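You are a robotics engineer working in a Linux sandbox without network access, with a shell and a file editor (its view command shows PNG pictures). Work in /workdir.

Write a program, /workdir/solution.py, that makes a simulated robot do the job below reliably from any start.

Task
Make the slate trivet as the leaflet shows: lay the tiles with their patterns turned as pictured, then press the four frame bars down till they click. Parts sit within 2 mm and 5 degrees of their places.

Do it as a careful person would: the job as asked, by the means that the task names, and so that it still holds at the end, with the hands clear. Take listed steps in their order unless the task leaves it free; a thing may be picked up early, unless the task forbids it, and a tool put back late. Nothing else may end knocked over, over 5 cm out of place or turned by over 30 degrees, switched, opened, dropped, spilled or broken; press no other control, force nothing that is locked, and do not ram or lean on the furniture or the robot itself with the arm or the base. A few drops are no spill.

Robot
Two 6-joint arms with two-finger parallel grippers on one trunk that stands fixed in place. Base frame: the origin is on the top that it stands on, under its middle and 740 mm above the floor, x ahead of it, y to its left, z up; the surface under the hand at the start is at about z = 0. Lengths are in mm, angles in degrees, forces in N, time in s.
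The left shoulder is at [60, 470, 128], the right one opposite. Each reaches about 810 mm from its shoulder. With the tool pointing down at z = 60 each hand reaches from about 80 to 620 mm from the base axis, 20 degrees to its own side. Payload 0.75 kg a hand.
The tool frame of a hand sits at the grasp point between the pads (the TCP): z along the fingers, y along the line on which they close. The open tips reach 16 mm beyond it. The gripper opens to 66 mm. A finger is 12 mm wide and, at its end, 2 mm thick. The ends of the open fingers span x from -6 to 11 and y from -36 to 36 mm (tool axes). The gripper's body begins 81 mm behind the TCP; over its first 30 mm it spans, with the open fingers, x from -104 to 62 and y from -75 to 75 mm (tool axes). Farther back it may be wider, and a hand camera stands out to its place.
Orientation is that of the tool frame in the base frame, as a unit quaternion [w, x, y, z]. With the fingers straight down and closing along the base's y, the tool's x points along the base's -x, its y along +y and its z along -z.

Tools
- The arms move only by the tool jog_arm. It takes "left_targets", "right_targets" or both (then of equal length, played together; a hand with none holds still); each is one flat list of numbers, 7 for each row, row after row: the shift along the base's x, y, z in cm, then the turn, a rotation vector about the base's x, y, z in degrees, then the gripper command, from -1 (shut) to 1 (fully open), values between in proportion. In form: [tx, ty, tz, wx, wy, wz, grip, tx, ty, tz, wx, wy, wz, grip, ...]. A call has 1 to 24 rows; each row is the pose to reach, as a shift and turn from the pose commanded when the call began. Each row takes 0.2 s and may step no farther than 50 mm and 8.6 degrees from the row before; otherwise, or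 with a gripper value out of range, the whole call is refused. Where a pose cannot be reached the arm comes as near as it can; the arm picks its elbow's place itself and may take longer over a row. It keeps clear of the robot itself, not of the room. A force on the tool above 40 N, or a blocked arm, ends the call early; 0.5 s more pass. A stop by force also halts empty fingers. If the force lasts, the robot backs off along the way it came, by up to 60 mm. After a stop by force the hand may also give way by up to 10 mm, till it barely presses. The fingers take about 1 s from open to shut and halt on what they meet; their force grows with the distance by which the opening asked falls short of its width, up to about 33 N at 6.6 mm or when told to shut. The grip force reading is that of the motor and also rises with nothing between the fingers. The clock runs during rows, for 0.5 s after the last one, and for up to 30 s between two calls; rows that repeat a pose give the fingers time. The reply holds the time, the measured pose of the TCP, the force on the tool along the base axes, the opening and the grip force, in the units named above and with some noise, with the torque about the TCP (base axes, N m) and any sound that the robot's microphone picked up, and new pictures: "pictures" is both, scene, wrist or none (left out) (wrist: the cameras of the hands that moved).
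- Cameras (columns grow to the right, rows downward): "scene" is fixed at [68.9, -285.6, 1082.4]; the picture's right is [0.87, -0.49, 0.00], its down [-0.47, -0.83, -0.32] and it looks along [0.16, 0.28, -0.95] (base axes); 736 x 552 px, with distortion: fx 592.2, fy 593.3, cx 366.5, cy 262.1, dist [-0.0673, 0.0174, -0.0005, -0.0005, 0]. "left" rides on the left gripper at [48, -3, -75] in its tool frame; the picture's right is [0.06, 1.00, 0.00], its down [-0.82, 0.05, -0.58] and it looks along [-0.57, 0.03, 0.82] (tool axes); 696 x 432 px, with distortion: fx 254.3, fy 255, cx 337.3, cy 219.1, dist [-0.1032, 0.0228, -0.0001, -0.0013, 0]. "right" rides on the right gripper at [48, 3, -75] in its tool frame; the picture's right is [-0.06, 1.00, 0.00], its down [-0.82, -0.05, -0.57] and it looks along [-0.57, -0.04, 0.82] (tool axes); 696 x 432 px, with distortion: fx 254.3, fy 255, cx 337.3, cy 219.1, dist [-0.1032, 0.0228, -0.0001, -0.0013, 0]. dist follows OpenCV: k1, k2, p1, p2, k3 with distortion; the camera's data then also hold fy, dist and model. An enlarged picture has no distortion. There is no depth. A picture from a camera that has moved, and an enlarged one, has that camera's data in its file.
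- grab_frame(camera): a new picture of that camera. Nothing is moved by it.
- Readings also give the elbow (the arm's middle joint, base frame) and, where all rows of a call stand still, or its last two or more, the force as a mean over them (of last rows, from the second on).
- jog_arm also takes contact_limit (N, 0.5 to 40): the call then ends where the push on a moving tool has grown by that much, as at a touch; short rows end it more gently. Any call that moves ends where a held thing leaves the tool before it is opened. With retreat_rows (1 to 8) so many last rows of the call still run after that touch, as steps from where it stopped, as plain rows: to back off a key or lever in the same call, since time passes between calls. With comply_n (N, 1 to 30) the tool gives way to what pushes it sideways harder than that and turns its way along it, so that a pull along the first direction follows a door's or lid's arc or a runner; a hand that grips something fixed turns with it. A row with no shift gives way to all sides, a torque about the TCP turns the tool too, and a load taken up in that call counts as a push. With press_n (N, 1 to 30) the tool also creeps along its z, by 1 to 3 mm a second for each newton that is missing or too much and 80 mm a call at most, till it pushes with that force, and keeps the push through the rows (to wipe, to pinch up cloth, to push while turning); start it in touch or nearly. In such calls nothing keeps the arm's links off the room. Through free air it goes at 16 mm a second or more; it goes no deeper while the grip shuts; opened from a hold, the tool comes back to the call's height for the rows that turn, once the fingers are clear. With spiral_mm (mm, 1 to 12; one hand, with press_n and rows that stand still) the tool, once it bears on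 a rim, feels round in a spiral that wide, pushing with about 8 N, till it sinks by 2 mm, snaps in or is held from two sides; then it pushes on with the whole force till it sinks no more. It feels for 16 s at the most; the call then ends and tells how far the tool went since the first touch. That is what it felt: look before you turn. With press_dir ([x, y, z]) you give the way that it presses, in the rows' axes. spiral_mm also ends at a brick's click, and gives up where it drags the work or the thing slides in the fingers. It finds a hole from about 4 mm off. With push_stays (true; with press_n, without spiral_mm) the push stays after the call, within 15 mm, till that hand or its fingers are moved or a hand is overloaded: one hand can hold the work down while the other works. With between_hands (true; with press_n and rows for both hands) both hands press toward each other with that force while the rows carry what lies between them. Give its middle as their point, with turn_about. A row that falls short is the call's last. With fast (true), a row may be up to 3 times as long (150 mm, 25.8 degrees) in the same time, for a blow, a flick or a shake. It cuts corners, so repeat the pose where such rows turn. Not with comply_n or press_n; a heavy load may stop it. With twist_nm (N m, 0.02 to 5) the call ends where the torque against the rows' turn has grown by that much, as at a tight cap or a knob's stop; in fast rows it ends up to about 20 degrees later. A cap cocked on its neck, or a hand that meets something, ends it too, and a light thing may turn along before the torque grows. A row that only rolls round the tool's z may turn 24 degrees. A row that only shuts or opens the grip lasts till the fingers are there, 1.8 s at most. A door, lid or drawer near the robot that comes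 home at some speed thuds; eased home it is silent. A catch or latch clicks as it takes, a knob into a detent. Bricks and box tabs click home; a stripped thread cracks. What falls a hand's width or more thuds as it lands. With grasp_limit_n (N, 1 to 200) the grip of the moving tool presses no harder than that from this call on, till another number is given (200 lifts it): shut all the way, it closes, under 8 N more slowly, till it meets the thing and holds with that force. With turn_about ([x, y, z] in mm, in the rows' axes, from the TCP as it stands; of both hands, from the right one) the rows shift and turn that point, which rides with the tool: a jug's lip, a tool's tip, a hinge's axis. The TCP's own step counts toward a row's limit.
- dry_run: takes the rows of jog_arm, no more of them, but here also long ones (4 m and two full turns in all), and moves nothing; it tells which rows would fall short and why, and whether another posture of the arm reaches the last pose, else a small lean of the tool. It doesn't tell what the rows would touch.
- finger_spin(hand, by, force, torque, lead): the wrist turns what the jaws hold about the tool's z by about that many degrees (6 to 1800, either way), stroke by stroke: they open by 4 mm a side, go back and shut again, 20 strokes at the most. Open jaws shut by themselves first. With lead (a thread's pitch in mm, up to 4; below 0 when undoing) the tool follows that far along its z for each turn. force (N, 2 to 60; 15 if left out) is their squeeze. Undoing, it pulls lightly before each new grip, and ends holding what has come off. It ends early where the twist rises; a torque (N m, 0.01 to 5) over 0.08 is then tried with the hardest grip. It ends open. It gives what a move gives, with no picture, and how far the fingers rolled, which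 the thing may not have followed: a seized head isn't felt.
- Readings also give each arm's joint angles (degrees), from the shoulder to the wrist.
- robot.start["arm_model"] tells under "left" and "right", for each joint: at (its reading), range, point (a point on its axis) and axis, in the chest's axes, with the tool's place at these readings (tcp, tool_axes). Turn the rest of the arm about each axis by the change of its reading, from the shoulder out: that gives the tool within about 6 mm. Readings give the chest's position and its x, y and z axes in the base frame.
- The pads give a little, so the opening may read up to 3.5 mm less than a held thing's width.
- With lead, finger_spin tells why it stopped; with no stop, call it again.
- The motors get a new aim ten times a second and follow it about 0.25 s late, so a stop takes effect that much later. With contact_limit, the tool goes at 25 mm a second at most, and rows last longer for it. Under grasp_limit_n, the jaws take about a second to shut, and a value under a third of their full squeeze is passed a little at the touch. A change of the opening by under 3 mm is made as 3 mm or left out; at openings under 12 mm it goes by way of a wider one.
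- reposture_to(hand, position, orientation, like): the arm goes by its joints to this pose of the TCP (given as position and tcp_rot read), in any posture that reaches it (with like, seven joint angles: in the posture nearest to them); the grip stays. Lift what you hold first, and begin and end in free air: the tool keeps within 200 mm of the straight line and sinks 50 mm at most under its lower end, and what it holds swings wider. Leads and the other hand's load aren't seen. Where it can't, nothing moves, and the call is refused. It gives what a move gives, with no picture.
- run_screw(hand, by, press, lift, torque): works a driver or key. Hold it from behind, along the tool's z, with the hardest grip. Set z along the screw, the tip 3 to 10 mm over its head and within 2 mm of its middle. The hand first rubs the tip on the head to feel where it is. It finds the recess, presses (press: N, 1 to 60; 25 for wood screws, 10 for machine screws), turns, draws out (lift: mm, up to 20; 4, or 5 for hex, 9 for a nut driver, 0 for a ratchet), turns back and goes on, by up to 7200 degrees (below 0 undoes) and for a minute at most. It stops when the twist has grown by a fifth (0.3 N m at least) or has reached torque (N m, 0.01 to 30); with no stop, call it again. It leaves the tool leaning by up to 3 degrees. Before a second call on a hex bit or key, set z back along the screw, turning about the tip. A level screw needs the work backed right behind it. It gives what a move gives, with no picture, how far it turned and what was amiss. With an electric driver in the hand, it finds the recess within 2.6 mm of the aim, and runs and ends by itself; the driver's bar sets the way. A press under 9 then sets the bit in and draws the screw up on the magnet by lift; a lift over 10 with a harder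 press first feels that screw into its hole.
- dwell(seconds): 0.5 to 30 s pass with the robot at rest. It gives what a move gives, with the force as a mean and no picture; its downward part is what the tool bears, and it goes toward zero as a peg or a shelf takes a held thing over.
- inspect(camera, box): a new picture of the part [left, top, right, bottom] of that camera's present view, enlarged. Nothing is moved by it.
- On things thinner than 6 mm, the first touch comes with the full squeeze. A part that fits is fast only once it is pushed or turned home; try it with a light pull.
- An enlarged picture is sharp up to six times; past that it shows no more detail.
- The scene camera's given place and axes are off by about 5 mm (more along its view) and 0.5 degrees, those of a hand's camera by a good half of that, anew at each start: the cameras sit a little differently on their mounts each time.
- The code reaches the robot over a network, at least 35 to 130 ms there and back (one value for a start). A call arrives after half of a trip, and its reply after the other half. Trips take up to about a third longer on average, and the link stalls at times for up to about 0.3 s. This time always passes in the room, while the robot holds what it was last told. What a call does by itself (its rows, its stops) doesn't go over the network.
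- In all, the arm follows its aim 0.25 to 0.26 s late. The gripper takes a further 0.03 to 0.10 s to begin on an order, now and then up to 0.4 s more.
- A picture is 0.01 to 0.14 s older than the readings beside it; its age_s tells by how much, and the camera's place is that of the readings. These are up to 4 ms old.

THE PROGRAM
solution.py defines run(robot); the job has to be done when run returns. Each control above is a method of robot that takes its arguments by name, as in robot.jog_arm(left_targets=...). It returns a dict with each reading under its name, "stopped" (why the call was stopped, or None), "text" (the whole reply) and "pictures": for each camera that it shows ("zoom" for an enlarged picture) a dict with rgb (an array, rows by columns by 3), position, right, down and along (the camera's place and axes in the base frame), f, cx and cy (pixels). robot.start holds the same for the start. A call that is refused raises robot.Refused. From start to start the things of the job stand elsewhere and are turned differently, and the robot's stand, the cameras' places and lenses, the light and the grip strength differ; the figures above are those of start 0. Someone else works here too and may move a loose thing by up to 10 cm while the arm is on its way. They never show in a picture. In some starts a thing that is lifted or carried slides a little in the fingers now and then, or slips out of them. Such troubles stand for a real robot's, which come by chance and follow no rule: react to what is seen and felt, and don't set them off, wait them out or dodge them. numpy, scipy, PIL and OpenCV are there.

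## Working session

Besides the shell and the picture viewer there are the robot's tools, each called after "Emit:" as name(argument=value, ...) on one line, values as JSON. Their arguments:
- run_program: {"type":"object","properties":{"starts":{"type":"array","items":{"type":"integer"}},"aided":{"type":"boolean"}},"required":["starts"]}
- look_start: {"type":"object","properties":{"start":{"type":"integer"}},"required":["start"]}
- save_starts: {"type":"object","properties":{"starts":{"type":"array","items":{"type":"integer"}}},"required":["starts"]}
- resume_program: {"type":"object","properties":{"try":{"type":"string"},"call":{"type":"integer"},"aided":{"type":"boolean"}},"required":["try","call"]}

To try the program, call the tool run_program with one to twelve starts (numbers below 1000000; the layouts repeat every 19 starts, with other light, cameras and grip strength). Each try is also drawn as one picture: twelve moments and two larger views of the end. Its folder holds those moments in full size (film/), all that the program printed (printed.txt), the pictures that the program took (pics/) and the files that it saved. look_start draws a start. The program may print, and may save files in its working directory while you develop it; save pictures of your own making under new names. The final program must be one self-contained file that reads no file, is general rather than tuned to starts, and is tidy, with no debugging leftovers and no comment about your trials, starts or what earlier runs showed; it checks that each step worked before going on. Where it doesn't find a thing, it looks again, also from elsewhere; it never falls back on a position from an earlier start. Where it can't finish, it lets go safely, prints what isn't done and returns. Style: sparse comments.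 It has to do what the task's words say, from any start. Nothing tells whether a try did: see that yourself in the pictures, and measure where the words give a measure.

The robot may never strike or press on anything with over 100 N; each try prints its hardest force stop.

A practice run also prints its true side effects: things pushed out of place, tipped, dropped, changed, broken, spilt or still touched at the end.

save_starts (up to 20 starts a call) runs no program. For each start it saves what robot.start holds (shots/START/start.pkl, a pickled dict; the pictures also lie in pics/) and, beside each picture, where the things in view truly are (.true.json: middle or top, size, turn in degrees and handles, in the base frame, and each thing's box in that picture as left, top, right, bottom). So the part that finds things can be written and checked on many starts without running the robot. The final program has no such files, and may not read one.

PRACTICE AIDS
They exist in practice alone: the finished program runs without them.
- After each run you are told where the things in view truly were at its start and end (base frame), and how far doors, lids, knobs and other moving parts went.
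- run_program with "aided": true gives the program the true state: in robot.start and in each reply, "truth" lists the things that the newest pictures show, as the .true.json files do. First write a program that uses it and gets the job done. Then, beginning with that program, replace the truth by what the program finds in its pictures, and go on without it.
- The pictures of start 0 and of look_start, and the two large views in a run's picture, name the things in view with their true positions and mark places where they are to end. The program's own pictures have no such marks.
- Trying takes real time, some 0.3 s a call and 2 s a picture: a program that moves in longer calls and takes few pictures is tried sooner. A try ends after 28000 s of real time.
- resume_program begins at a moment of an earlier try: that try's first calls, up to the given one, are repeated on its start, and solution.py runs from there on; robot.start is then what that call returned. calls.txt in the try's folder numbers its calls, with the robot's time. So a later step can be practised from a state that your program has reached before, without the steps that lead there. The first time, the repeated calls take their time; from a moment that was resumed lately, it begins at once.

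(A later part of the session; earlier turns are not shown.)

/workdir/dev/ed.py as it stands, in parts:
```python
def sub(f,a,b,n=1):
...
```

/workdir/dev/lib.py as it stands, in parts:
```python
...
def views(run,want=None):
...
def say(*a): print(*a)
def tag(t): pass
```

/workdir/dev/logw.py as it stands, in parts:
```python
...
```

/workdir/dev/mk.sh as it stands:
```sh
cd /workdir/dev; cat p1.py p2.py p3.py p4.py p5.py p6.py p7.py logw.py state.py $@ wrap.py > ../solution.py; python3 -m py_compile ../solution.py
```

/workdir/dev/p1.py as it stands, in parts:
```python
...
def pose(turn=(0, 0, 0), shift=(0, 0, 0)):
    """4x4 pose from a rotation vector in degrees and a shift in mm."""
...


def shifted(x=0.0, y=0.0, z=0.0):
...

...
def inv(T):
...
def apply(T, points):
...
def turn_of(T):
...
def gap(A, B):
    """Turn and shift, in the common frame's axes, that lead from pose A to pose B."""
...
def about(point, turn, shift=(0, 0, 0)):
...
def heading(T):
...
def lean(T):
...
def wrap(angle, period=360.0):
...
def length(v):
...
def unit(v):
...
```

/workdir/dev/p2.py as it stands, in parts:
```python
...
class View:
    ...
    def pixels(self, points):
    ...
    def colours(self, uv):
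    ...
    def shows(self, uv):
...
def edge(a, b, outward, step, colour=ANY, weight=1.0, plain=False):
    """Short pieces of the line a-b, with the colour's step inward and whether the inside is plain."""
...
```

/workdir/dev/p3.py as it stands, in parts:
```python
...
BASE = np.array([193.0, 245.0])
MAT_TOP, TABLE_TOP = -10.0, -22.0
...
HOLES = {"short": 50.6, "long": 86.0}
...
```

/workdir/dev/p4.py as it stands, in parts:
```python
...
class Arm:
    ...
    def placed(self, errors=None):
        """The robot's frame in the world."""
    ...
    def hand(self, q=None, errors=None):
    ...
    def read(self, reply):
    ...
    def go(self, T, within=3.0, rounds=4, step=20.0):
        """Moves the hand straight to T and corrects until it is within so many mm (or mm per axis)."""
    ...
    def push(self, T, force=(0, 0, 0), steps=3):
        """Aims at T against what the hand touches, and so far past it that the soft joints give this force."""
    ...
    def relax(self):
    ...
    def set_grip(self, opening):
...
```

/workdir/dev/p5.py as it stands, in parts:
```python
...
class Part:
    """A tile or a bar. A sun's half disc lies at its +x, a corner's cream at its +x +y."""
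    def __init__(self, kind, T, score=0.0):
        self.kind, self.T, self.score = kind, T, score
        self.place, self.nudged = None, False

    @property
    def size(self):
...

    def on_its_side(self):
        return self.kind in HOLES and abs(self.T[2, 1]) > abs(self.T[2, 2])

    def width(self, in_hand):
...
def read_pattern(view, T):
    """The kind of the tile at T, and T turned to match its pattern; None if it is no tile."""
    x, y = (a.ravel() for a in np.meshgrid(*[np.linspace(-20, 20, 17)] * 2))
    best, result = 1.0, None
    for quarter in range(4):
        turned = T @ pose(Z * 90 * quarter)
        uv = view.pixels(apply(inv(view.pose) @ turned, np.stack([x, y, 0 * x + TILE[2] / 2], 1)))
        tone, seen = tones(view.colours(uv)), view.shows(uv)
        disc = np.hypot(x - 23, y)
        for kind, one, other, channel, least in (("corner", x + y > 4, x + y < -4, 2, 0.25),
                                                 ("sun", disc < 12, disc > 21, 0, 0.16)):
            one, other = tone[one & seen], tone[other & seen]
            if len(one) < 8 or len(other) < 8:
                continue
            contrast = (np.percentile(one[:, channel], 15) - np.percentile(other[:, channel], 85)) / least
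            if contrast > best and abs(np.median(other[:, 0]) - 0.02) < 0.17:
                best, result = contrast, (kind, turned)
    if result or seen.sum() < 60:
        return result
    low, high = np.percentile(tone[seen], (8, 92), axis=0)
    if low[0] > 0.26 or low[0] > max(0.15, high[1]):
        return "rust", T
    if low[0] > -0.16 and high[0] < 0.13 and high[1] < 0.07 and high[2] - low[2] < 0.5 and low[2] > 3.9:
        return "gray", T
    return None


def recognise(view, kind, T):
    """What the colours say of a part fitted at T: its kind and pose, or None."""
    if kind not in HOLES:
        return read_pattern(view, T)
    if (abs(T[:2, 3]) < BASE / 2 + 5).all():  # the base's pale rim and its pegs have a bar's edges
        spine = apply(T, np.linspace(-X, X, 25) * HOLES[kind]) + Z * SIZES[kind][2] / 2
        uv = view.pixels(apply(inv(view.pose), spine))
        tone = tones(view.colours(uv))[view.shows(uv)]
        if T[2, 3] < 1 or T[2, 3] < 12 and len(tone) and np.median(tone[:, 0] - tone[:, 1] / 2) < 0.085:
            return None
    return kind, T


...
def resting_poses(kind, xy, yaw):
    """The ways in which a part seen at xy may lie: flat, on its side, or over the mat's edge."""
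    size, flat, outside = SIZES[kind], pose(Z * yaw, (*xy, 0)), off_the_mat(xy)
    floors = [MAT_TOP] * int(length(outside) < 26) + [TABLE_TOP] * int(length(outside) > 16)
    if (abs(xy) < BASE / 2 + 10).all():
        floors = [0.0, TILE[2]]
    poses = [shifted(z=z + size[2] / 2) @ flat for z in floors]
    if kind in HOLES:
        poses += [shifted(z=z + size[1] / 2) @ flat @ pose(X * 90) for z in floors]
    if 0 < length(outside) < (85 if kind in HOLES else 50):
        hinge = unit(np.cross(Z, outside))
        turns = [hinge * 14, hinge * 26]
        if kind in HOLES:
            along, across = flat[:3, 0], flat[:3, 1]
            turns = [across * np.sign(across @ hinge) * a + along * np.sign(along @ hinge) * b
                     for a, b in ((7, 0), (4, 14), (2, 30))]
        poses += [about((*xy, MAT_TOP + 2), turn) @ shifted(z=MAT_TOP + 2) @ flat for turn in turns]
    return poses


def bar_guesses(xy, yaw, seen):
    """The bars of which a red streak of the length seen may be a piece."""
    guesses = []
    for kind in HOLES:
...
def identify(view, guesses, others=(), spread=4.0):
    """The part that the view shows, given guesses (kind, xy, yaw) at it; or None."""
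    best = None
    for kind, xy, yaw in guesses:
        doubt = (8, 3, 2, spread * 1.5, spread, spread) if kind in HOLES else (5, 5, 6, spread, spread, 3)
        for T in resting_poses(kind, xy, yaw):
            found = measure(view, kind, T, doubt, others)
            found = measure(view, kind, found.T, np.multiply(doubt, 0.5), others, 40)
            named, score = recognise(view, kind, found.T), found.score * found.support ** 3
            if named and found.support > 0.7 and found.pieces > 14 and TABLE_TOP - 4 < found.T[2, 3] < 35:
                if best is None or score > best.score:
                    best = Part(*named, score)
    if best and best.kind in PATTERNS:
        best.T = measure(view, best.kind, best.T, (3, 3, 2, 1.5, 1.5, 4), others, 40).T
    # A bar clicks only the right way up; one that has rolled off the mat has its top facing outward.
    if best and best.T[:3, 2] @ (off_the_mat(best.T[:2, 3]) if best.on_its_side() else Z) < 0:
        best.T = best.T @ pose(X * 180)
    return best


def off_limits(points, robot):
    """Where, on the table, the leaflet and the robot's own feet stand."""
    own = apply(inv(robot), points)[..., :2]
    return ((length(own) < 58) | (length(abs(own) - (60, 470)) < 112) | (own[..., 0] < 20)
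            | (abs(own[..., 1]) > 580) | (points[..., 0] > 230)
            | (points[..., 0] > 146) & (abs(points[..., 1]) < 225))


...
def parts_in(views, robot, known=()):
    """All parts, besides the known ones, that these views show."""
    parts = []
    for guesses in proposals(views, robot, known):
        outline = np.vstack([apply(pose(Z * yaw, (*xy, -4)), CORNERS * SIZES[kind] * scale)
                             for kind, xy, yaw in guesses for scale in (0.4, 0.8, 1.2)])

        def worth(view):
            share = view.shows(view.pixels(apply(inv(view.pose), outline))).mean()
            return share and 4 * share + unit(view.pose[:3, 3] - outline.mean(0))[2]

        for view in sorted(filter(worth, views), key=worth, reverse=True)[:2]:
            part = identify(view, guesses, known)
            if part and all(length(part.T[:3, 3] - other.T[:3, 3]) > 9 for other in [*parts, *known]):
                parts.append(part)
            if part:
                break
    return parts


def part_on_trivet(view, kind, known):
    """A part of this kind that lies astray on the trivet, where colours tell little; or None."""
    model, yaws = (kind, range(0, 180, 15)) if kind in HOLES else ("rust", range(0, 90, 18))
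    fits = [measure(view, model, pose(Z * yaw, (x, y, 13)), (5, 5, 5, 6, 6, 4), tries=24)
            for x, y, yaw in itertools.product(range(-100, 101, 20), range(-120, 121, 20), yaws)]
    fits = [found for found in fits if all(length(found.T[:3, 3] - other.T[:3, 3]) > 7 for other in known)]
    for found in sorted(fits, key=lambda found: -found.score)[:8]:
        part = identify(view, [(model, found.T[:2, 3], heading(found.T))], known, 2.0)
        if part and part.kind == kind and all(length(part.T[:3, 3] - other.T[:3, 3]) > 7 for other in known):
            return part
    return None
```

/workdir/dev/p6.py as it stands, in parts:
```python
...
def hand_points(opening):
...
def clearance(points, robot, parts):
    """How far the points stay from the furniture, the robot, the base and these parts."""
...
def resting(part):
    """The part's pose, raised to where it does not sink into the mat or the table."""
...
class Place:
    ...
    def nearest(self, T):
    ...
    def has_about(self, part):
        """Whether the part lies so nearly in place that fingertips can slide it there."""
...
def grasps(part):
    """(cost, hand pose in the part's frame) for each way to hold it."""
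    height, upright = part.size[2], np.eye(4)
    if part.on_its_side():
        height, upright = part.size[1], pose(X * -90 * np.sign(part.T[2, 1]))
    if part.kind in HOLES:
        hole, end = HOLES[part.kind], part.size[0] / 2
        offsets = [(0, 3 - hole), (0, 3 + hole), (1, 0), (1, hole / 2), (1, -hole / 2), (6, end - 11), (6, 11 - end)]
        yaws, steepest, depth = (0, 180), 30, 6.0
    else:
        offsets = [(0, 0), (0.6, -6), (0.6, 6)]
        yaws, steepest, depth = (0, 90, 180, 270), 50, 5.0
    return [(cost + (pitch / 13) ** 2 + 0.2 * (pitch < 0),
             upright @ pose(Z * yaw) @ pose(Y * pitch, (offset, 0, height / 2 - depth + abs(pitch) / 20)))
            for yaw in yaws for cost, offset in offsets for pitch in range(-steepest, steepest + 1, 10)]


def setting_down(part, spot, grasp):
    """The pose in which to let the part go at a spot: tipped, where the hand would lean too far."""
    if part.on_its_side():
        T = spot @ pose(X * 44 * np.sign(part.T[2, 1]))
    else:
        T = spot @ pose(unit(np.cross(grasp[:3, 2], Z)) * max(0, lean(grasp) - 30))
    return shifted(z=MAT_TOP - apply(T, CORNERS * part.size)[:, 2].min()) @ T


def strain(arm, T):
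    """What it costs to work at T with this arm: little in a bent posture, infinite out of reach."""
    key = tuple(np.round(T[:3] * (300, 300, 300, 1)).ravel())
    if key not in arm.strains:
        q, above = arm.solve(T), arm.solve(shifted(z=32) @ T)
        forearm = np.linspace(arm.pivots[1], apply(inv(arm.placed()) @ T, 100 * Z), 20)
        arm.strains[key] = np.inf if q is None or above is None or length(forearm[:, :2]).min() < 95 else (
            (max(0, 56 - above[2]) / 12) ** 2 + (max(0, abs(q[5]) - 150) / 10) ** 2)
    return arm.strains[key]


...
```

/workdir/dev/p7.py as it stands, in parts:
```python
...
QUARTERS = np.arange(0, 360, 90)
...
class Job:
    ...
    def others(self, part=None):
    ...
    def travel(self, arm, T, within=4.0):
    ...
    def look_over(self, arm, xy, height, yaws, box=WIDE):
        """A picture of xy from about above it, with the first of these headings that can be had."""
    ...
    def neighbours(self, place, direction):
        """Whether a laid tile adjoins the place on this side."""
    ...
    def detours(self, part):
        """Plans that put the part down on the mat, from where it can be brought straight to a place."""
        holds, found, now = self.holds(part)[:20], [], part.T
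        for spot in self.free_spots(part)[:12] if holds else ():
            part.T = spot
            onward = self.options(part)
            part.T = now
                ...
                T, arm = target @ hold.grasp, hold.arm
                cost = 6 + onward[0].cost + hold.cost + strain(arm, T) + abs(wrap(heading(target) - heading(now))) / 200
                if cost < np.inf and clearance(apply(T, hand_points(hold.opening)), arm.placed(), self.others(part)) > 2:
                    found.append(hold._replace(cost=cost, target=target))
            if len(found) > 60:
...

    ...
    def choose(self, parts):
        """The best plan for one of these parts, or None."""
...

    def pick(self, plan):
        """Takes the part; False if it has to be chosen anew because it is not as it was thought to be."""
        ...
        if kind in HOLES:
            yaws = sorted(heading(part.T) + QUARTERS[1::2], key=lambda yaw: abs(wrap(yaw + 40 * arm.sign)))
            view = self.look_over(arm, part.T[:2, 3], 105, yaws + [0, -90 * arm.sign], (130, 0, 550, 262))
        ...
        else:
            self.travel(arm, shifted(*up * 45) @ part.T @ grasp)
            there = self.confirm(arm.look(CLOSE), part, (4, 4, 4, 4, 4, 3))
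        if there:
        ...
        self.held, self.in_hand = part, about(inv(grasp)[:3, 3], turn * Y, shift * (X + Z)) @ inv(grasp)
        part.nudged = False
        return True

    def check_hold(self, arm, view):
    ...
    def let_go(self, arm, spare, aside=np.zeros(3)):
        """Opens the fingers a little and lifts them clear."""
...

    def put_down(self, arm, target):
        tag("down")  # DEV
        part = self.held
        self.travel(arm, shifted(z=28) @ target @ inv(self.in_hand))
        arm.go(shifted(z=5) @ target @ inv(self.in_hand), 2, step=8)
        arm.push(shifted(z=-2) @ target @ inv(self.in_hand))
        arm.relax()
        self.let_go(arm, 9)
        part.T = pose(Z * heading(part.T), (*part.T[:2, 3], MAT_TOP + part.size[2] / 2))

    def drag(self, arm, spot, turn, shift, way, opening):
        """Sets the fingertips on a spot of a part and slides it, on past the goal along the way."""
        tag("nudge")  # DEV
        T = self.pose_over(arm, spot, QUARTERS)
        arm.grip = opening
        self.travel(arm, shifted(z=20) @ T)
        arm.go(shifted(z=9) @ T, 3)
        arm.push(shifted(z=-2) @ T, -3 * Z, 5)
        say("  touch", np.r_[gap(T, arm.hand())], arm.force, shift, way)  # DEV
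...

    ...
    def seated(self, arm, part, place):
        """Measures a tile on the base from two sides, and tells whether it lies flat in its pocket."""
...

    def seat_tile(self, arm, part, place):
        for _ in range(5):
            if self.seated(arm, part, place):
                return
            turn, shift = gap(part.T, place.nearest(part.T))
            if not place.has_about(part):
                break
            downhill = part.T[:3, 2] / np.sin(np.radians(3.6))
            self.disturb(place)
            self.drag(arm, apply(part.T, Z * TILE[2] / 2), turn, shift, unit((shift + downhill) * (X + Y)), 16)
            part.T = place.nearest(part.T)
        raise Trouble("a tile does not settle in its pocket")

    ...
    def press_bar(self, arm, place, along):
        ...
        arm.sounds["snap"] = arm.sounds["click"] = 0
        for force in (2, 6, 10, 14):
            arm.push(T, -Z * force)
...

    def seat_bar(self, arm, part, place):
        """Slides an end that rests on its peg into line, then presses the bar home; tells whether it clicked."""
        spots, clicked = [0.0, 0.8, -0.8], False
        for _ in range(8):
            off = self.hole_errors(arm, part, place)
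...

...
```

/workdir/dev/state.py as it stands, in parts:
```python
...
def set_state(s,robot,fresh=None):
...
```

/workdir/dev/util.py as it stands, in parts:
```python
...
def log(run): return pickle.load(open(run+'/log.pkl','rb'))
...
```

```bash
cd /workdir/dev; cat ed.py; cp p5.py p5_v5.py; cp p6.py p6_v5.py; cp p7.py p7_v5.py; cat p1.py
```

```text
def sub(f,a,b,n=1):
    f='/workdir/dev/'+f;s=open(f).read(); assert a in s,(f,a); open(f,'w').write(s.replace(a,b,n))
def between(f,a,b,new):
    f='/workdir/dev/'+f;s=open(f).read(); i=s.index(a); k=s.index(b,i+1) if b else len(s); open(f,'w').write(s[:i]+new+s[k:])
"""Lays the tiles of the slate trivet and presses its frame bars home.

Every part is found in pictures by fitting its edges. The hand cameras measure the
part and the base together, so that the soft arms' errors drop out.
"""
import itertools
from collections import Counter, namedtuple

import cv2
import numpy as np
from scipy.spatial.transform import Rotation

X, Y, Z = np.eye(3)


# ---------------------------------------------------------------- poses

def pose(turn=(0, 0, 0), shift=(0, 0, 0)):
    """4x4 pose from a rotation vector in degrees and a shift in mm."""
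    T = np.eye(4)
    T[:3, :3] = cv2.Rodrigues(np.radians(np.asarray(turn, float)))[0]
    T[:3, 3] = shift
    return T


def shifted(x=0.0, y=0.0, z=0.0):
    return pose(shift=(x, y, z))


def frame(axes, origin):
    """The pose whose x, y and z axes are nearest to those given."""
    u, _, vt = np.linalg.svd(np.array(axes, float).T)
    T = pose(shift=origin)
    T[:3, :3] = u @ vt
    return T


def inv(T):
    U = np.eye(4)
    U[:3, :3] = T[:3, :3].T
    U[:3, 3] = -T[:3, :3].T @ T[:3, 3]
    return U


def apply(T, points):
    return np.asarray(points, float) @ T[:3, :3].T + T[:3, 3]


def turn_of(T):
    return Rotation.from_matrix(T[:3, :3]).as_rotvec(degrees=True)


def gap(A, B):
    """Turn and shift, in the common frame's axes, that lead from pose A to pose B."""
    return turn_of(B[:3, :3] @ A[:3, :3].T), B[:3, 3] - A[:3, 3]


def about(point, turn, shift=(0, 0, 0)):
    return pose(shift=np.add(point, shift)) @ pose(turn) @ pose(shift=np.negative(point))


def heading(T):
    return np.degrees(np.arctan2(T[1, 0], T[0, 0]))


def lean(T):
    return np.degrees(np.arccos(np.clip(T[2, 2], -1, 1)))


def wrap(angle, period=360.0):
    return (angle + period / 2) % period - period / 2


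def length(v):
    return np.linalg.norm(v, axis=-1)


def unit(v):
    return v / (length(v)[..., None] + 1e-12)
```

```bash
cd /workdir/dev; cat > e6.py <<'E'
from ed import *
# ---- finding
sub('p5.py','''        self.place, self.nudged = None, False
''','''        self.place, self.nudged = None, False
        self.face, self.top = None, None  # a bar's grain as last seen, and before it was first lifted
''')
sub('p5.py','''    def on_its_side(self):
        return self.kind in HOLES and abs(self.T[2, 1]) > abs(self.T[2, 2])
''','''    def roll(self):
        """How a bar lies turned about its length: 0, +-90 on its side, or +-180 upside down."""
        return 90 * round(np.degrees(np.arctan2(self.T[2, 1], self.T[2, 2])) / 90) * (self.kind in HOLES)
''')
sub('p5.py','2, 0.25),','2, 0.15),')
sub('p5.py','0, 0.16)):','0, 0.14)):')
sub('p5.py','''def recognise(view, kind, T):''','''def read_grain(view, bar):
    """The streaks of the wood on a bar's upper face; zero where the view does not show them."""
    along = np.arange(0.5, bar.size[0] / 2 - 2)
    along = along[abs(along - HOLES[bar.kind]) > 7]
    grid = np.stack(np.meshgrid(np.r_[-along[::-1], along], np.linspace(-5.5, 5.5, 12), bar.size[2] / 2), -1)[:, :, 0]
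    uv = view.pixels(apply(inv(view.pose) @ bar.T, grid))
    red, seen = np.log(view.colours(uv)[..., 0] + 8), view.shows(uv).all(0)
    return (cv2.GaussianBlur((red - red.mean(0)) * seen, (0, 0), 3, sigmaY=0.7) * seen).ravel()


def likeness(grain, other):
    return max(unit(grain * (turned != 0)) @ unit(turned * (grain != 0)) for turned in (other, other[::-1]))


def recognise(view, kind, T):''')
sub('p5.py','''if best.on_its_side() else Z) < 0:''','''if best.roll() % 180 else Z) < 0:''')
sub('p5.py','''    """The ways in which a part seen at xy may lie: flat, on its side, or over the mat's edge."""''',
 '''    """The ways in which a part seen at xy may lie: flat, on its side, or over the mat's or base's edge."""''')
sub('p5.py','''@ flat for turn in turns]
    return poses
''','''@ flat for turn in turns]
    beside = np.r_[xy - np.clip(xy, 15 - BASE / 2, BASE / 2 - 15), 0]
    if kind not in HOLES and 0 < length(beside) < 45:
        poses += [about((*xy, z), unit(np.cross(Z, beside)) * angle) @ shifted(z=z) @ flat
                  for angle, z in ((16, 1), (32, 7), (48, 11))]
    return poses
''')
sub('p5.py','''def off_limits(points, robot):''','''def is_new(view, part, known):
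    """Whether the part is other than the known ones; a picture tells little along its line of sight."""
    sight = unit(part.T[:3, 3] - view.pose[:3, 3])
    for other in known:
        between = part.T[:3, 3] - other.T[:3, 3]
        if length(np.cross(sight, between) if other.kind == part.kind else between) < 8:
            return False
    return True


def off_limits(points, robot):''')
sub('p5.py','''if part and all(length(part.T[:3, 3] - other.T[:3, 3]) > 9 for other in [*parts, *known]):''','''if part and is_new(view, part, [*parts, *known]):''')
sub('p5.py','''and all(length(part.T[:3, 3] - other.T[:3, 3]) > 7 for other in known):
            return part''','''and is_new(view, part, known):
            return part''')
# ---- planning
sub('p6.py','''    height, upright = part.size[2], np.eye(4)
    if part.on_its_side():
        height, upright = part.size[1], pose(X * -90 * np.sign(part.T[2, 1]))
''','''    height, upright = part.size[1 if part.roll() % 180 else 2], pose(X * -part.roll())
''')
sub('p6.py','''tipped, where the hand would lean too far."""
    if part.on_its_side():
        T = spot @ pose(X * 44 * np.sign(part.T[2, 1]))
''','''tipped, if it is to roll or the hand would lean too far."""
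    if part.roll():
        T = spot @ pose(X * (part.roll() - 47 * np.sign(part.roll())))
''')
sub('p6.py','''def strain(arm, T):''','''def toppling(part, hand):
    """The shift of the leaning hand by which its upper finger rolls a tipped bar over."""
    return 19 * hand[:3, 2] * (X + Y) * bool(part.roll())


def strain(arm, T):''')
# ---- job
sub('p7.py','''                if cost < np.inf and clearance(apply(T, hand_points(hold.opening)), arm.placed(), self.others(part)) > 2:
''','''                points = apply(T, hand_points(hold.opening))
                if cost < np.inf and clearance(np.vstack([points, points + toppling(part, T)]),
                                               arm.placed(), self.others(part)) > 2:
''')
between('p7.py','''            yaws = sorted(heading(part.T) + QUARTERS[1::2], key=lambda yaw: abs(wrap(yaw + 40''','''        else:
            self.travel(arm, shifted(*up * 45)''','''            there = self.spot_bar(arm, part)
''')
sub('p7.py','''    def pick(self, plan):''','''    def spot_bar(self, arm, part):
        """Refines a bar's pose from above, and tells by its grain whether it has turned over."""
        yaws = sorted(heading(part.T) + QUARTERS[1::2], key=lambda yaw: abs(wrap(yaw + 40 * arm.sign)))
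        view = self.look_over(arm, part.T[:2, 3], 105, yaws + [0, -90 * arm.sign], (130, 0, 550, 262))
        seen = identify(view, bar_guesses(part.T[:2, 3], heading(part.T), part.size[0]), self.others(part))
        if seen is None:
            return False
        if seen.kind != part.kind:
            part.kind, part.top = seen.kind, None
        if seen.roll():
            part.face, over = None, part.roll() % 180 and seen.T[:3, 2] @ part.T[:3, 2] < 0
        else:
            part.face = read_grain(view, seen)
            over = part.top is not None and likeness(part.face, part.top) < 0.8
            if part.top is not None: say("GRAIN", part.kind, likeness(part.face, part.top))  # DEV
        T = seen.T @ pose(X * 180 * over)
        part.T = min((T, T @ pose(Z * 180)), key=lambda T: length(gap(T, part.T)[0]))
        return True

    def pick(self, plan):''')
sub('p7.py','''        part.nudged = False
        return True
''','''        part.nudged, part.top = False, part.face if part.top is None else part.top
        return True
''')
between('p7.py','''    def put_down(self, arm, target):''','''    def drag(self''','''    def put_down(self, arm, target):
        """Sets the held part on the mat; a bar that is not the right way up rolls on by a quarter turn."""
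        tag("down")  # DEV
        part, roll, T = self.held, self.held.roll(), target @ inv(self.in_hand)
        away = toppling(part, T)
        self.travel(arm, shifted(z=28) @ T)
        arm.go(shifted(z=5) @ T, 2, step=8)
        arm.push(shifted(z=-2) @ T)
        arm.relax()
        say("  down", roll, np.r_[gap(T, arm.hand())], arm.force)  # DEV
        if roll:
            arm.set_grip(part.width(self.in_hand) + 3)
        self.let_go(arm, 3 if roll else 9, away)
        flat = pose(Z * heading(part.T), (*part.T[:2, 3], MAT_TOP))
        part.T = shifted(*away / 2) @ flat @ pose(X * (roll - 90 * np.sign(roll)))
        part.T = resting(part)

''')
sub('p7.py','''    def seat_tile(self, arm, part, place):
        for _ in range(5):
            if self.seated(arm, part, place):
                return
            turn, shift = gap(part.T, place.nearest(part.T))
            if not place.has_about(part):
                break
''','''    def seat_tile(self, arm, part, place):
        """Slides the tile until it drops into its pocket; False if that is to be judged among its neighbours."""
        for tried in range(5):
            if self.seated(arm, part, place):
                return True
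            turn, shift = gap(part.T, place.nearest(part.T))
            if not place.has_about(part):
                break
            if tried > 1 and abs(shift[:2]).max() < 1 and any(not other.part for other in self.places[:12] if other is not place):
                part.T = place.nearest(part.T)
                return False
''')
sub('p7.py','''        if part.kind in HOLES:
            place.checked = self.seat_bar(arm, part, place)
        else:
            self.seat_tile(arm, part, place)
            place.checked = True
''','''        place.checked = (self.seat_bar if part.kind in HOLES else self.seat_tile)(arm, part, place)
''')
sub('p7.py','for force in (2, 6, 10, 14):','for force in (2, 6, 10, 13, 16, 19, 22, 25):')
sub('p7.py','[0.0, 0.8, -0.8], False\n        for _ in range(8):','[0.0, 0.8, -0.8, 0.0], False\n        for _ in range(9):')
E
python3 e6.py; grep -n "on_its_side" p[1-7].py; sh mk.sh
cat > tx7.py <<'E'
from lib import *
import time
run='/workdir/runs/020_start51';S=pickle.load(open(run+'/states.pkl','rb'))
for v in views(run,('again','survey')):
    i=v.n['index']
    if i>115:
        j=set_state(S[i],None);known=[p for p in j.parts if p.place or v.n['tag']!='survey'];t=time.time()
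        f=[p for p in parts_in([v],v.n['placed'],known) if p.kind=='sun']
        if v.n['tag']=='again' and not f: f=[p for p in [part_on_trivet(v,'sun',known)] if p];print('trivet')
        print(i,v.n['tag'],[(p.kind,p.T[:3,3],round(lean(p.T)),round(p.score)) for p in f],round(time.time()-t))
E
python3 tx7.py
```

```text
118 again [('sun', array([ -41.  , -125.97,   10.09]), 44, 30)] 0
121 again [('sun', array([ -39.9 , -126.38,    8.82]), 44, 21)] 2
137 again [('sun', array([ -41.73, -124.56,    9.09]), 44, 32)] 0
527 again [('sun', array([ -43.13, -131.63,    6.89]), 33, 29)] 0
530 again [('sun', array([ -44.05, -131.84,    5.67]), 34, 20)] 1
trivet
536 again [] 5
539 again [('sun', array([ -43.87, -133.07,    4.83]), 34, 16)] 1
543 survey [] 0
544 survey [] 1
546 survey [('sun', array([ -42.62, -132.84,    5.68]), 33, 27)] 0
547 survey [] 1
549 survey [] 0
550 survey [] 1
552 survey [] 0
553 survey [] 0
557 survey [] 0
558 survey [] 0
560 survey [] 0
561 survey [('sun', array([ -41.03, -132.53,    6.89]), 35, 31)] 0
563 survey [] 0
564 survey [('sun', array([ -41.36, -132.99,    9.6 ]), 36, 25)] 0
566 survey [] 0
567 survey [] 0
573 again [('sun', array([ -41.69, -132.5 ,    7.24]), 34, 29)] 0
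576 again [('sun', array([ -42.25, -131.96,    5.23]), 34, 28)] 2
580 survey [] 0
581 survey [] 0
583 survey [] 0
584 survey [('sun', array([ -41.59, -130.63,    4.16]), 37, 27), ('sun', array([-1.62, -3.51, 17.15]), 10, 6)] 1
586 survey [] 0
587 survey [('sun', array([ -42.65, -132.22,    7.2 ]), 39, 21), ('sun', array([ 0.1 , -5.07, 18.67]), 8, 2)] 1
589 survey [] 0
590 survey [] 0
594 survey [('sun', array([ -41.89, -133.94,    6.35]), 33, 13)] 1
595 survey [] 0
597 survey [('sun', array([ -42.37, -134.99,    3.91]), 33, 20)] 0
598 survey [] 0
600 survey [] 0
601 survey [] 1
603 survey [] 0
604 survey [] 0
```

```bash
cd /workdir/dev; cat s1.py; cat > tx8.py <<'E'
from lib import *
import sys
for run in sorted(glob.glob('/workdir/runs/015_*')+glob.glob('/workdir/runs/020_*'))[int(sys.argv[1])::2]:
    V=views(run,('survey',))[:16]
    P=parts_in(V,V[-1].n['placed'],[])
    print(run[-11:],len(P),dict(Counter(p.kind for p in P))=={'sun':2,'rust':4,'gray':2,'corner':4,'short':2,'long':2},sorted((round(p.score),p.kind) for p in P)[:3],flush=True)
E
(python3 tx8.py 0 & python3 tx8.py 1; wait)
```

```text
from lib import *
import time,sys
ims=[]
for run in sys.argv[1:]:
    d=run='/workdir/runs/'+run;start=int(d.split('start')[1])
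    V=[v for v in views(run,['survey']) if v.dist is None][:16];R=V[0].n['placed']
    t=time.time();P=parts_in(V,R);print(run,start,len(P),'time',round(time.time()-t,1))
    odd,thin,best=proposals.dbg;ims.append(np.stack([odd*255,thin*255,best*120],-1))
    tr=truth(start);o=-R[:3,3];off=o+np.median([min((t["centre"]-p.T[:3,3]-o for t in tr),key=length) for p in P],0);print('offset',off,-R[:3,3]);used=[]
    for p in P:
        c=p.T[:3,3]+off;t=min(tr,key=lambda t:length(t['centre']-c));used.append(t);e=c-t['centre']
        dy=wrap(heading(p.T)-t['yaw']-90*(p.kind=='short'),{'sun':360,'corner':360,'rust':90,'gray':90}.get(p.kind,180))
        if p.kind!=NAMES[t['name']] or length(e)>6 or abs(min(lean(p.T),180-lean(p.T))-t['tilt'])>5 or abs(wrap(dy,90))>4: print('  ',p.kind,NAMES[t['name']],t['centre'],round(p.score,2),e,round(dy),round(lean(p.T)),t['tilt'])
        elif p.kind in('sun','corner'): print(p.kind[0],round(dy/90)%4,end=' ')
    print('missed',[(t['name'],t['centre']) for t in tr if t not in used])
save('a',half(tile(ims,2),1.25))
015_start20 16 True [(25, 'corner'), (26, 'corner'), (26, 'rust')]
015_start19 16 True [(21, 'rust'), (24, 'corner'), (26, 'corner')]
015_start21 16 True [(25, 'corner'), (27, 'corner'), (27, 'sun')]
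015_start25 16 True [(26, 'corner'), (27, 'sun'), (29, 'gray')]
015_start30 16 True [(22, 'rust'), (23, 'sun'), (24, 'sun')]
015_start26 16 True [(17, 'sun'), (28, 'corner'), (28, 'gray')]
015_start31 16 True [(26, 'gray'), (28, 'corner'), (28, 'gray')]
015_start32 16 True [(19, 'corner'), (20, 'rust'), (21, 'sun')]
020_start23 16 True [(26, 'sun'), (28, 'corner'), (28, 'long')]
020_start22 16 True [(22, 'sun'), (24, 'corner'), (28, 'corner')]
020_start24 16 True [(21, 'sun'), (22, 'corner'), (26, 'gray')]
020_start27 16 True [(26, 'corner'), (27, 'gray'), (29, 'gray')]
020_start28 16 True [(24, 'sun'), (27, 'corner'), (27, 'rust')]
020_start29 16 True [(27, 'corner'), (28, 'corner'), (29, 'sun')]
020_start34 16 True [(26, 'corner'), (26, 'long'), (29, 'corner')]
020_start33 16 True [(24, 'long'), (25, 'corner'), (26, 'corner')]
020_start36 16 True [(25, 'corner'), (28, 'rust'), (28, 'rust')]
020_start35 16 True [(23, 'rust'), (23, 'sun'), (24, 'corner')]
020_start51 16 True [(24, 'corner'), (27, 'sun'), (28, 'corner')]
020_start37 16 True [(28, 'corner'), (28, 'rust'), (30, 'corner')]
```

```bash
cd /workdir/dev; python3 - <<'E'
from ed import *
sub('p5.py','''            if named and found.support > 0.7 and found.pieces > 14 and TABLE_TOP - 4 < found.T[2, 3] < 35:
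                if best is None or score > best.score:
''','''            if named and found.support > 0.7 and found.pieces > 14 and TABLE_TOP - 4 < found.T[2, 3] < 35:
                if score > (best.score if best else 10):
''')
E
cat > x2.py <<'E'

PATIENCE=20
_like=likeness;_init=Part.__init__
def likeness(face,top):
    if not isinstance(top,dict): return _like(face,top)
    l=_like(face,top.setdefault('real',face));say('  like',round(l,2))
    if l<0.9: top['flipped']=True
    return min(l,0.79) if l<0.9 else l if top.get('flipped') else 0.0
def _init2(self,kind,T,score=0.0):
    _init(self,kind,T,score)
    if kind in HOLES: self.top={}
Part.__init__=_init2
E
cat > tx9.py <<'E'
from lib import *
exec(open('x2.py').read())
run='/workdir/runs/020_start24';S=pickle.load(open(run+'/states.pkl','rb'))
g={}
for v in views(run,('pick','check')):
    i=v.n['index']
    if i in (632,659,672,688,712,747,802,773,829):
        j=set_state(S[i],None);p=min((p for p in j.parts if p.kind in HOLES and not p.place),key=lambda p:length(v.pixels(apply(inv(v.pose),p.T[:3,3]))-v.size/2))
        s=identify(v,bar_guesses(p.T[:2,3],heading(p.T),p.size[0]),j.others(p));g[i]=read_grain(v,s);print(i,s.kind,s.roll(),(g[i]!=0).mean())
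for a,b in ((632,659),(672,688),(688,712),(632,672),(747,773),(802,829),(747,802)): print(a,b,_like(g[a],g[b]))
import time
for call in (629,667,744,798):
    j=set_state(S[call],None)
    for p in j.parts:
        if p.kind in HOLES and not p.place:
            T=p.T
            for roll in (180,90):
                p.T=pose(Z*heading(T),T[:3,3])@pose(X*roll);p.T=resting(p);t=time.time();b=j.choose([p])
                print(call,p.kind,T[:2,3],roll,b and (b.arm.side,round(b.cost,1),b.target[:3,3],round(heading(b.target)),turn_of(b.grasp).round(),b.grasp[0,3]),round(time.time()-t,1))
            p.T=T
E
python3 tx9.py
```

```text
632 short 0 1.0
659 short 0 1.0
672 short 0 1.0
688 short 0 1.0
712 short 0 1.0
747 long 0 1.0
773 long 0 1.0
802 long 0 1.0
829 long 0 1.0
632 659 0.99810255
672 688 0.5604063
688 712 0.99472046
632 672 0.7088664
747 773 0.98889136
802 829 0.9965005
747 802 0.8642566
629 short [  -6.26 -336.78] 180 None 15.3
629 short [  -6.26 -336.78] 90 ('right', np.float64(6.6), array([ -30.  , -260.  ,    0.19]), 0, array([-90.,  -0.,  -0.]), np.float64(53.6)) 4.6
629 long [-158.55 -141.01] 180 None 17.6
629 long [-158.55 -141.01] 90 ('right', np.float64(6.2), array([-130.  ,  -20.  ,    0.19]), 90, array([-90.,  -0.,  -0.]), np.float64(-83.0)) 9.3
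629 long [-158.29  139.74] 180 None 20.5
629 long [-158.29  139.74] 90 ('left', np.float64(6.4), array([-130.  ,   80.  ,    0.19]), -90, array([-90.,  -0.,  -0.]), np.float64(-83.0)) 10.5
629 short [-105.11  347.25] 180 None 20.1
629 short [-105.11  347.25] 90 ('left', np.float64(6.9), array([-30.  , 180.  ,   0.19]), 0, array([-90.,  -0.,  -0.]), np.float64(-47.6)) 5.5
667 long [-158.55 -141.01] 180 None 18.8
667 long [-158.55 -141.01] 90 ('right', np.float64(6.2), array([-130.  ,  -20.  ,    0.19]), 90, array([-90.,  -0.,  -0.]), np.float64(-83.0)) 9.4
667 long [-158.29  139.74] 180 None 20.8
667 long [-158.29  139.74] 90 ('left', np.float64(6.4), array([-130.  ,   80.  ,    0.19]), -90, array([-90.,  -0.,  -0.]), np.float64(-83.0)) 10.7
667 short [-105.11  347.25] 180 None 21.0
667 short [-105.11  347.25] 90 ('left', np.float64(6.9), array([-30.  , 180.  ,   0.19]), 0, array([-90.,  -0.,  -0.]), np.float64(53.6)) 9.6
744 long [-158.55 -141.01] 180 None 20.6
744 long [-158.55 -141.01] 90 ('right', np.float64(6.4), array([-130.  ,  -80.  ,    0.19]), 90, array([-90.,  -0.,  -0.]), np.float64(-83.0)) 10.9
744 long [-158.29  139.74] 180 None 21.7
744 long [-158.29  139.74] 90 ('left', np.float64(7.3), array([-150.  ,  200.  ,    0.19]), -90, array([ -0., 127., 127.]), np.float64(-89.0)) 11.4
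798 long [-158.55 -141.01] 180 None 23.8
798 long [-158.55 -141.01] 90 ('right', np.float64(8.5), array([-150.  , -120.  ,    0.19]), -90, array([-90.,  -0.,  -0.]), np.float64(89.0)) 14.6
```

```bash
cd /workdir/dev; python3 - <<'E'
from ed import *
sub('p7.py','points = apply(T, hand_points(hold.opening))\n','points = apply(T, hand_points(hold.opening)) + 4 * Z * bool(part.roll())\n')
E
python3 tx9.py | grep " 180 " | sed 's/np.float64//g'
```

```text
629 short [  -6.26 -336.78] 180 ('right', (6.6), array([ -30.  , -260.  ,    0.31]), 0, array([-180.,   -0.,   -0.]), (53.6)) 4.4
629 long [-158.55 -141.01] 180 ('right', (6.2), array([-130.  ,  -20.  ,    0.31]), 90, array([-180.,   -0.,   -0.]), (-83.0)) 15.7
629 long [-158.29  139.74] 180 ('left', (6.4), array([-130.  ,   80.  ,    0.31]), -90, array([-180.,   -0.,   -0.]), (-83.0)) 18.3
629 short [-105.11  347.25] 180 ('left', (7.5), array([-90.  , 300.  ,   0.31]), 0, array([-180.,   -0.,   -0.]), (53.6)) 8.0
667 long [-158.55 -141.01] 180 ('right', (6.4), array([-130.  ,  -80.  ,    0.31]), 90, array([-180.,   -0.,   -0.]), (-83.0)) 12.6
667 long [-158.29  139.74] 180 ('left', (6.4), array([-130.  ,   80.  ,    0.31]), -90, array([-180.,   -0.,   -0.]), (-83.0)) 19.1
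667 short [-105.11  347.25] 180 ('left', (6.9), array([-30.  , 180.  ,   0.31]), 0, array([-180.,   -0.,   -0.]), (53.6)) 10.8
744 long [-158.55 -141.01] 180 ('right', (6.4), array([-130.  ,  -80.  ,    0.31]), 90, array([-180.,   -0.,   -0.]), (-83.0)) 11.1
744 long [-158.29  139.74] 180 ('left', (6.8), array([-130.  ,   80.  ,    0.31]), -90, array([ -0., 180.,   0.]), (-89.0)) 20.5
798 long [-158.55 -141.01] 180 ('right', (8.4), array([-150.  ,  -60.  ,    0.31]), -90, array([-180.,   -0.,   -0.]), (89.0)) 18.4
```

```bash
cd /workdir/dev; ls; cat mk.sh; cat x2.py; wc -l p*.py
```

```text
R.py
a1.py
a2.py
a3.py
bars.py
c1.py
c2.py
c3.py
c4.py
c5.py
c6.py
c7.py
c8.py
e1.py
e2.py
e3.py
e6.py
ed.py
f1.py
f2.py
f3.py
g0.py
g1.py
g2.py
g3.py
g4.py
lib.py
logw.py
mk.sh
p1.py
p2.py
p3.py
p4.py
p5.py
p5_v4.py
p5_v5.py
p6.py
p6_v5.py
p7.py
p7_old.py
p7_v4.py
p7_v5.py
pl.py
plot.py
q1.py
q2.py
q3.py
q4.py
q5.py
q6.py
q7.py
replay.py
res.py
s1.py
state.py
t1.py
t2.py
t3.py
tx.py
tx2.py
tx3.py
tx4.py
tx5.py
tx6.py
tx7.py
tx8.py
tx9.py
util.py
wrap.py
x0.py
x1.py
x2.py
cd /workdir/dev; cat p1.py p2.py p3.py p4.py p5.py p6.py p7.py logw.py state.py $@ wrap.py > ../solution.py; python3 -m py_compile ../solution.py

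PATIENCE=20
_like=likeness;_init=Part.__init__
def likeness(face,top):
    if not isinstance(top,dict): return _like(face,top)
    l=_like(face,top.setdefault('real',face));say('  like',round(l,2))
    if l<0.9: top['flipped']=True
    return min(l,0.79) if l<0.9 else l if top.get('flipped') else 0.0
def _init2(self,kind,T,score=0.0):
    _init(self,kind,T,score)
    if kind in HOLES: self.top={}
Part.__init__=_init2
    80 p1.py
   162 p2.py
   107 p3.py
   236 p4.py
   282 p5.py
   225 p5_v4.py
   252 p5_v5.py
   154 p6.py
   151 p6_v5.py
   737 p7.py
   608 p7_old.py
   702 p7_v4.py
   714 p7_v5.py
    31 pl.py
    14 plot.py
  4455 total
```

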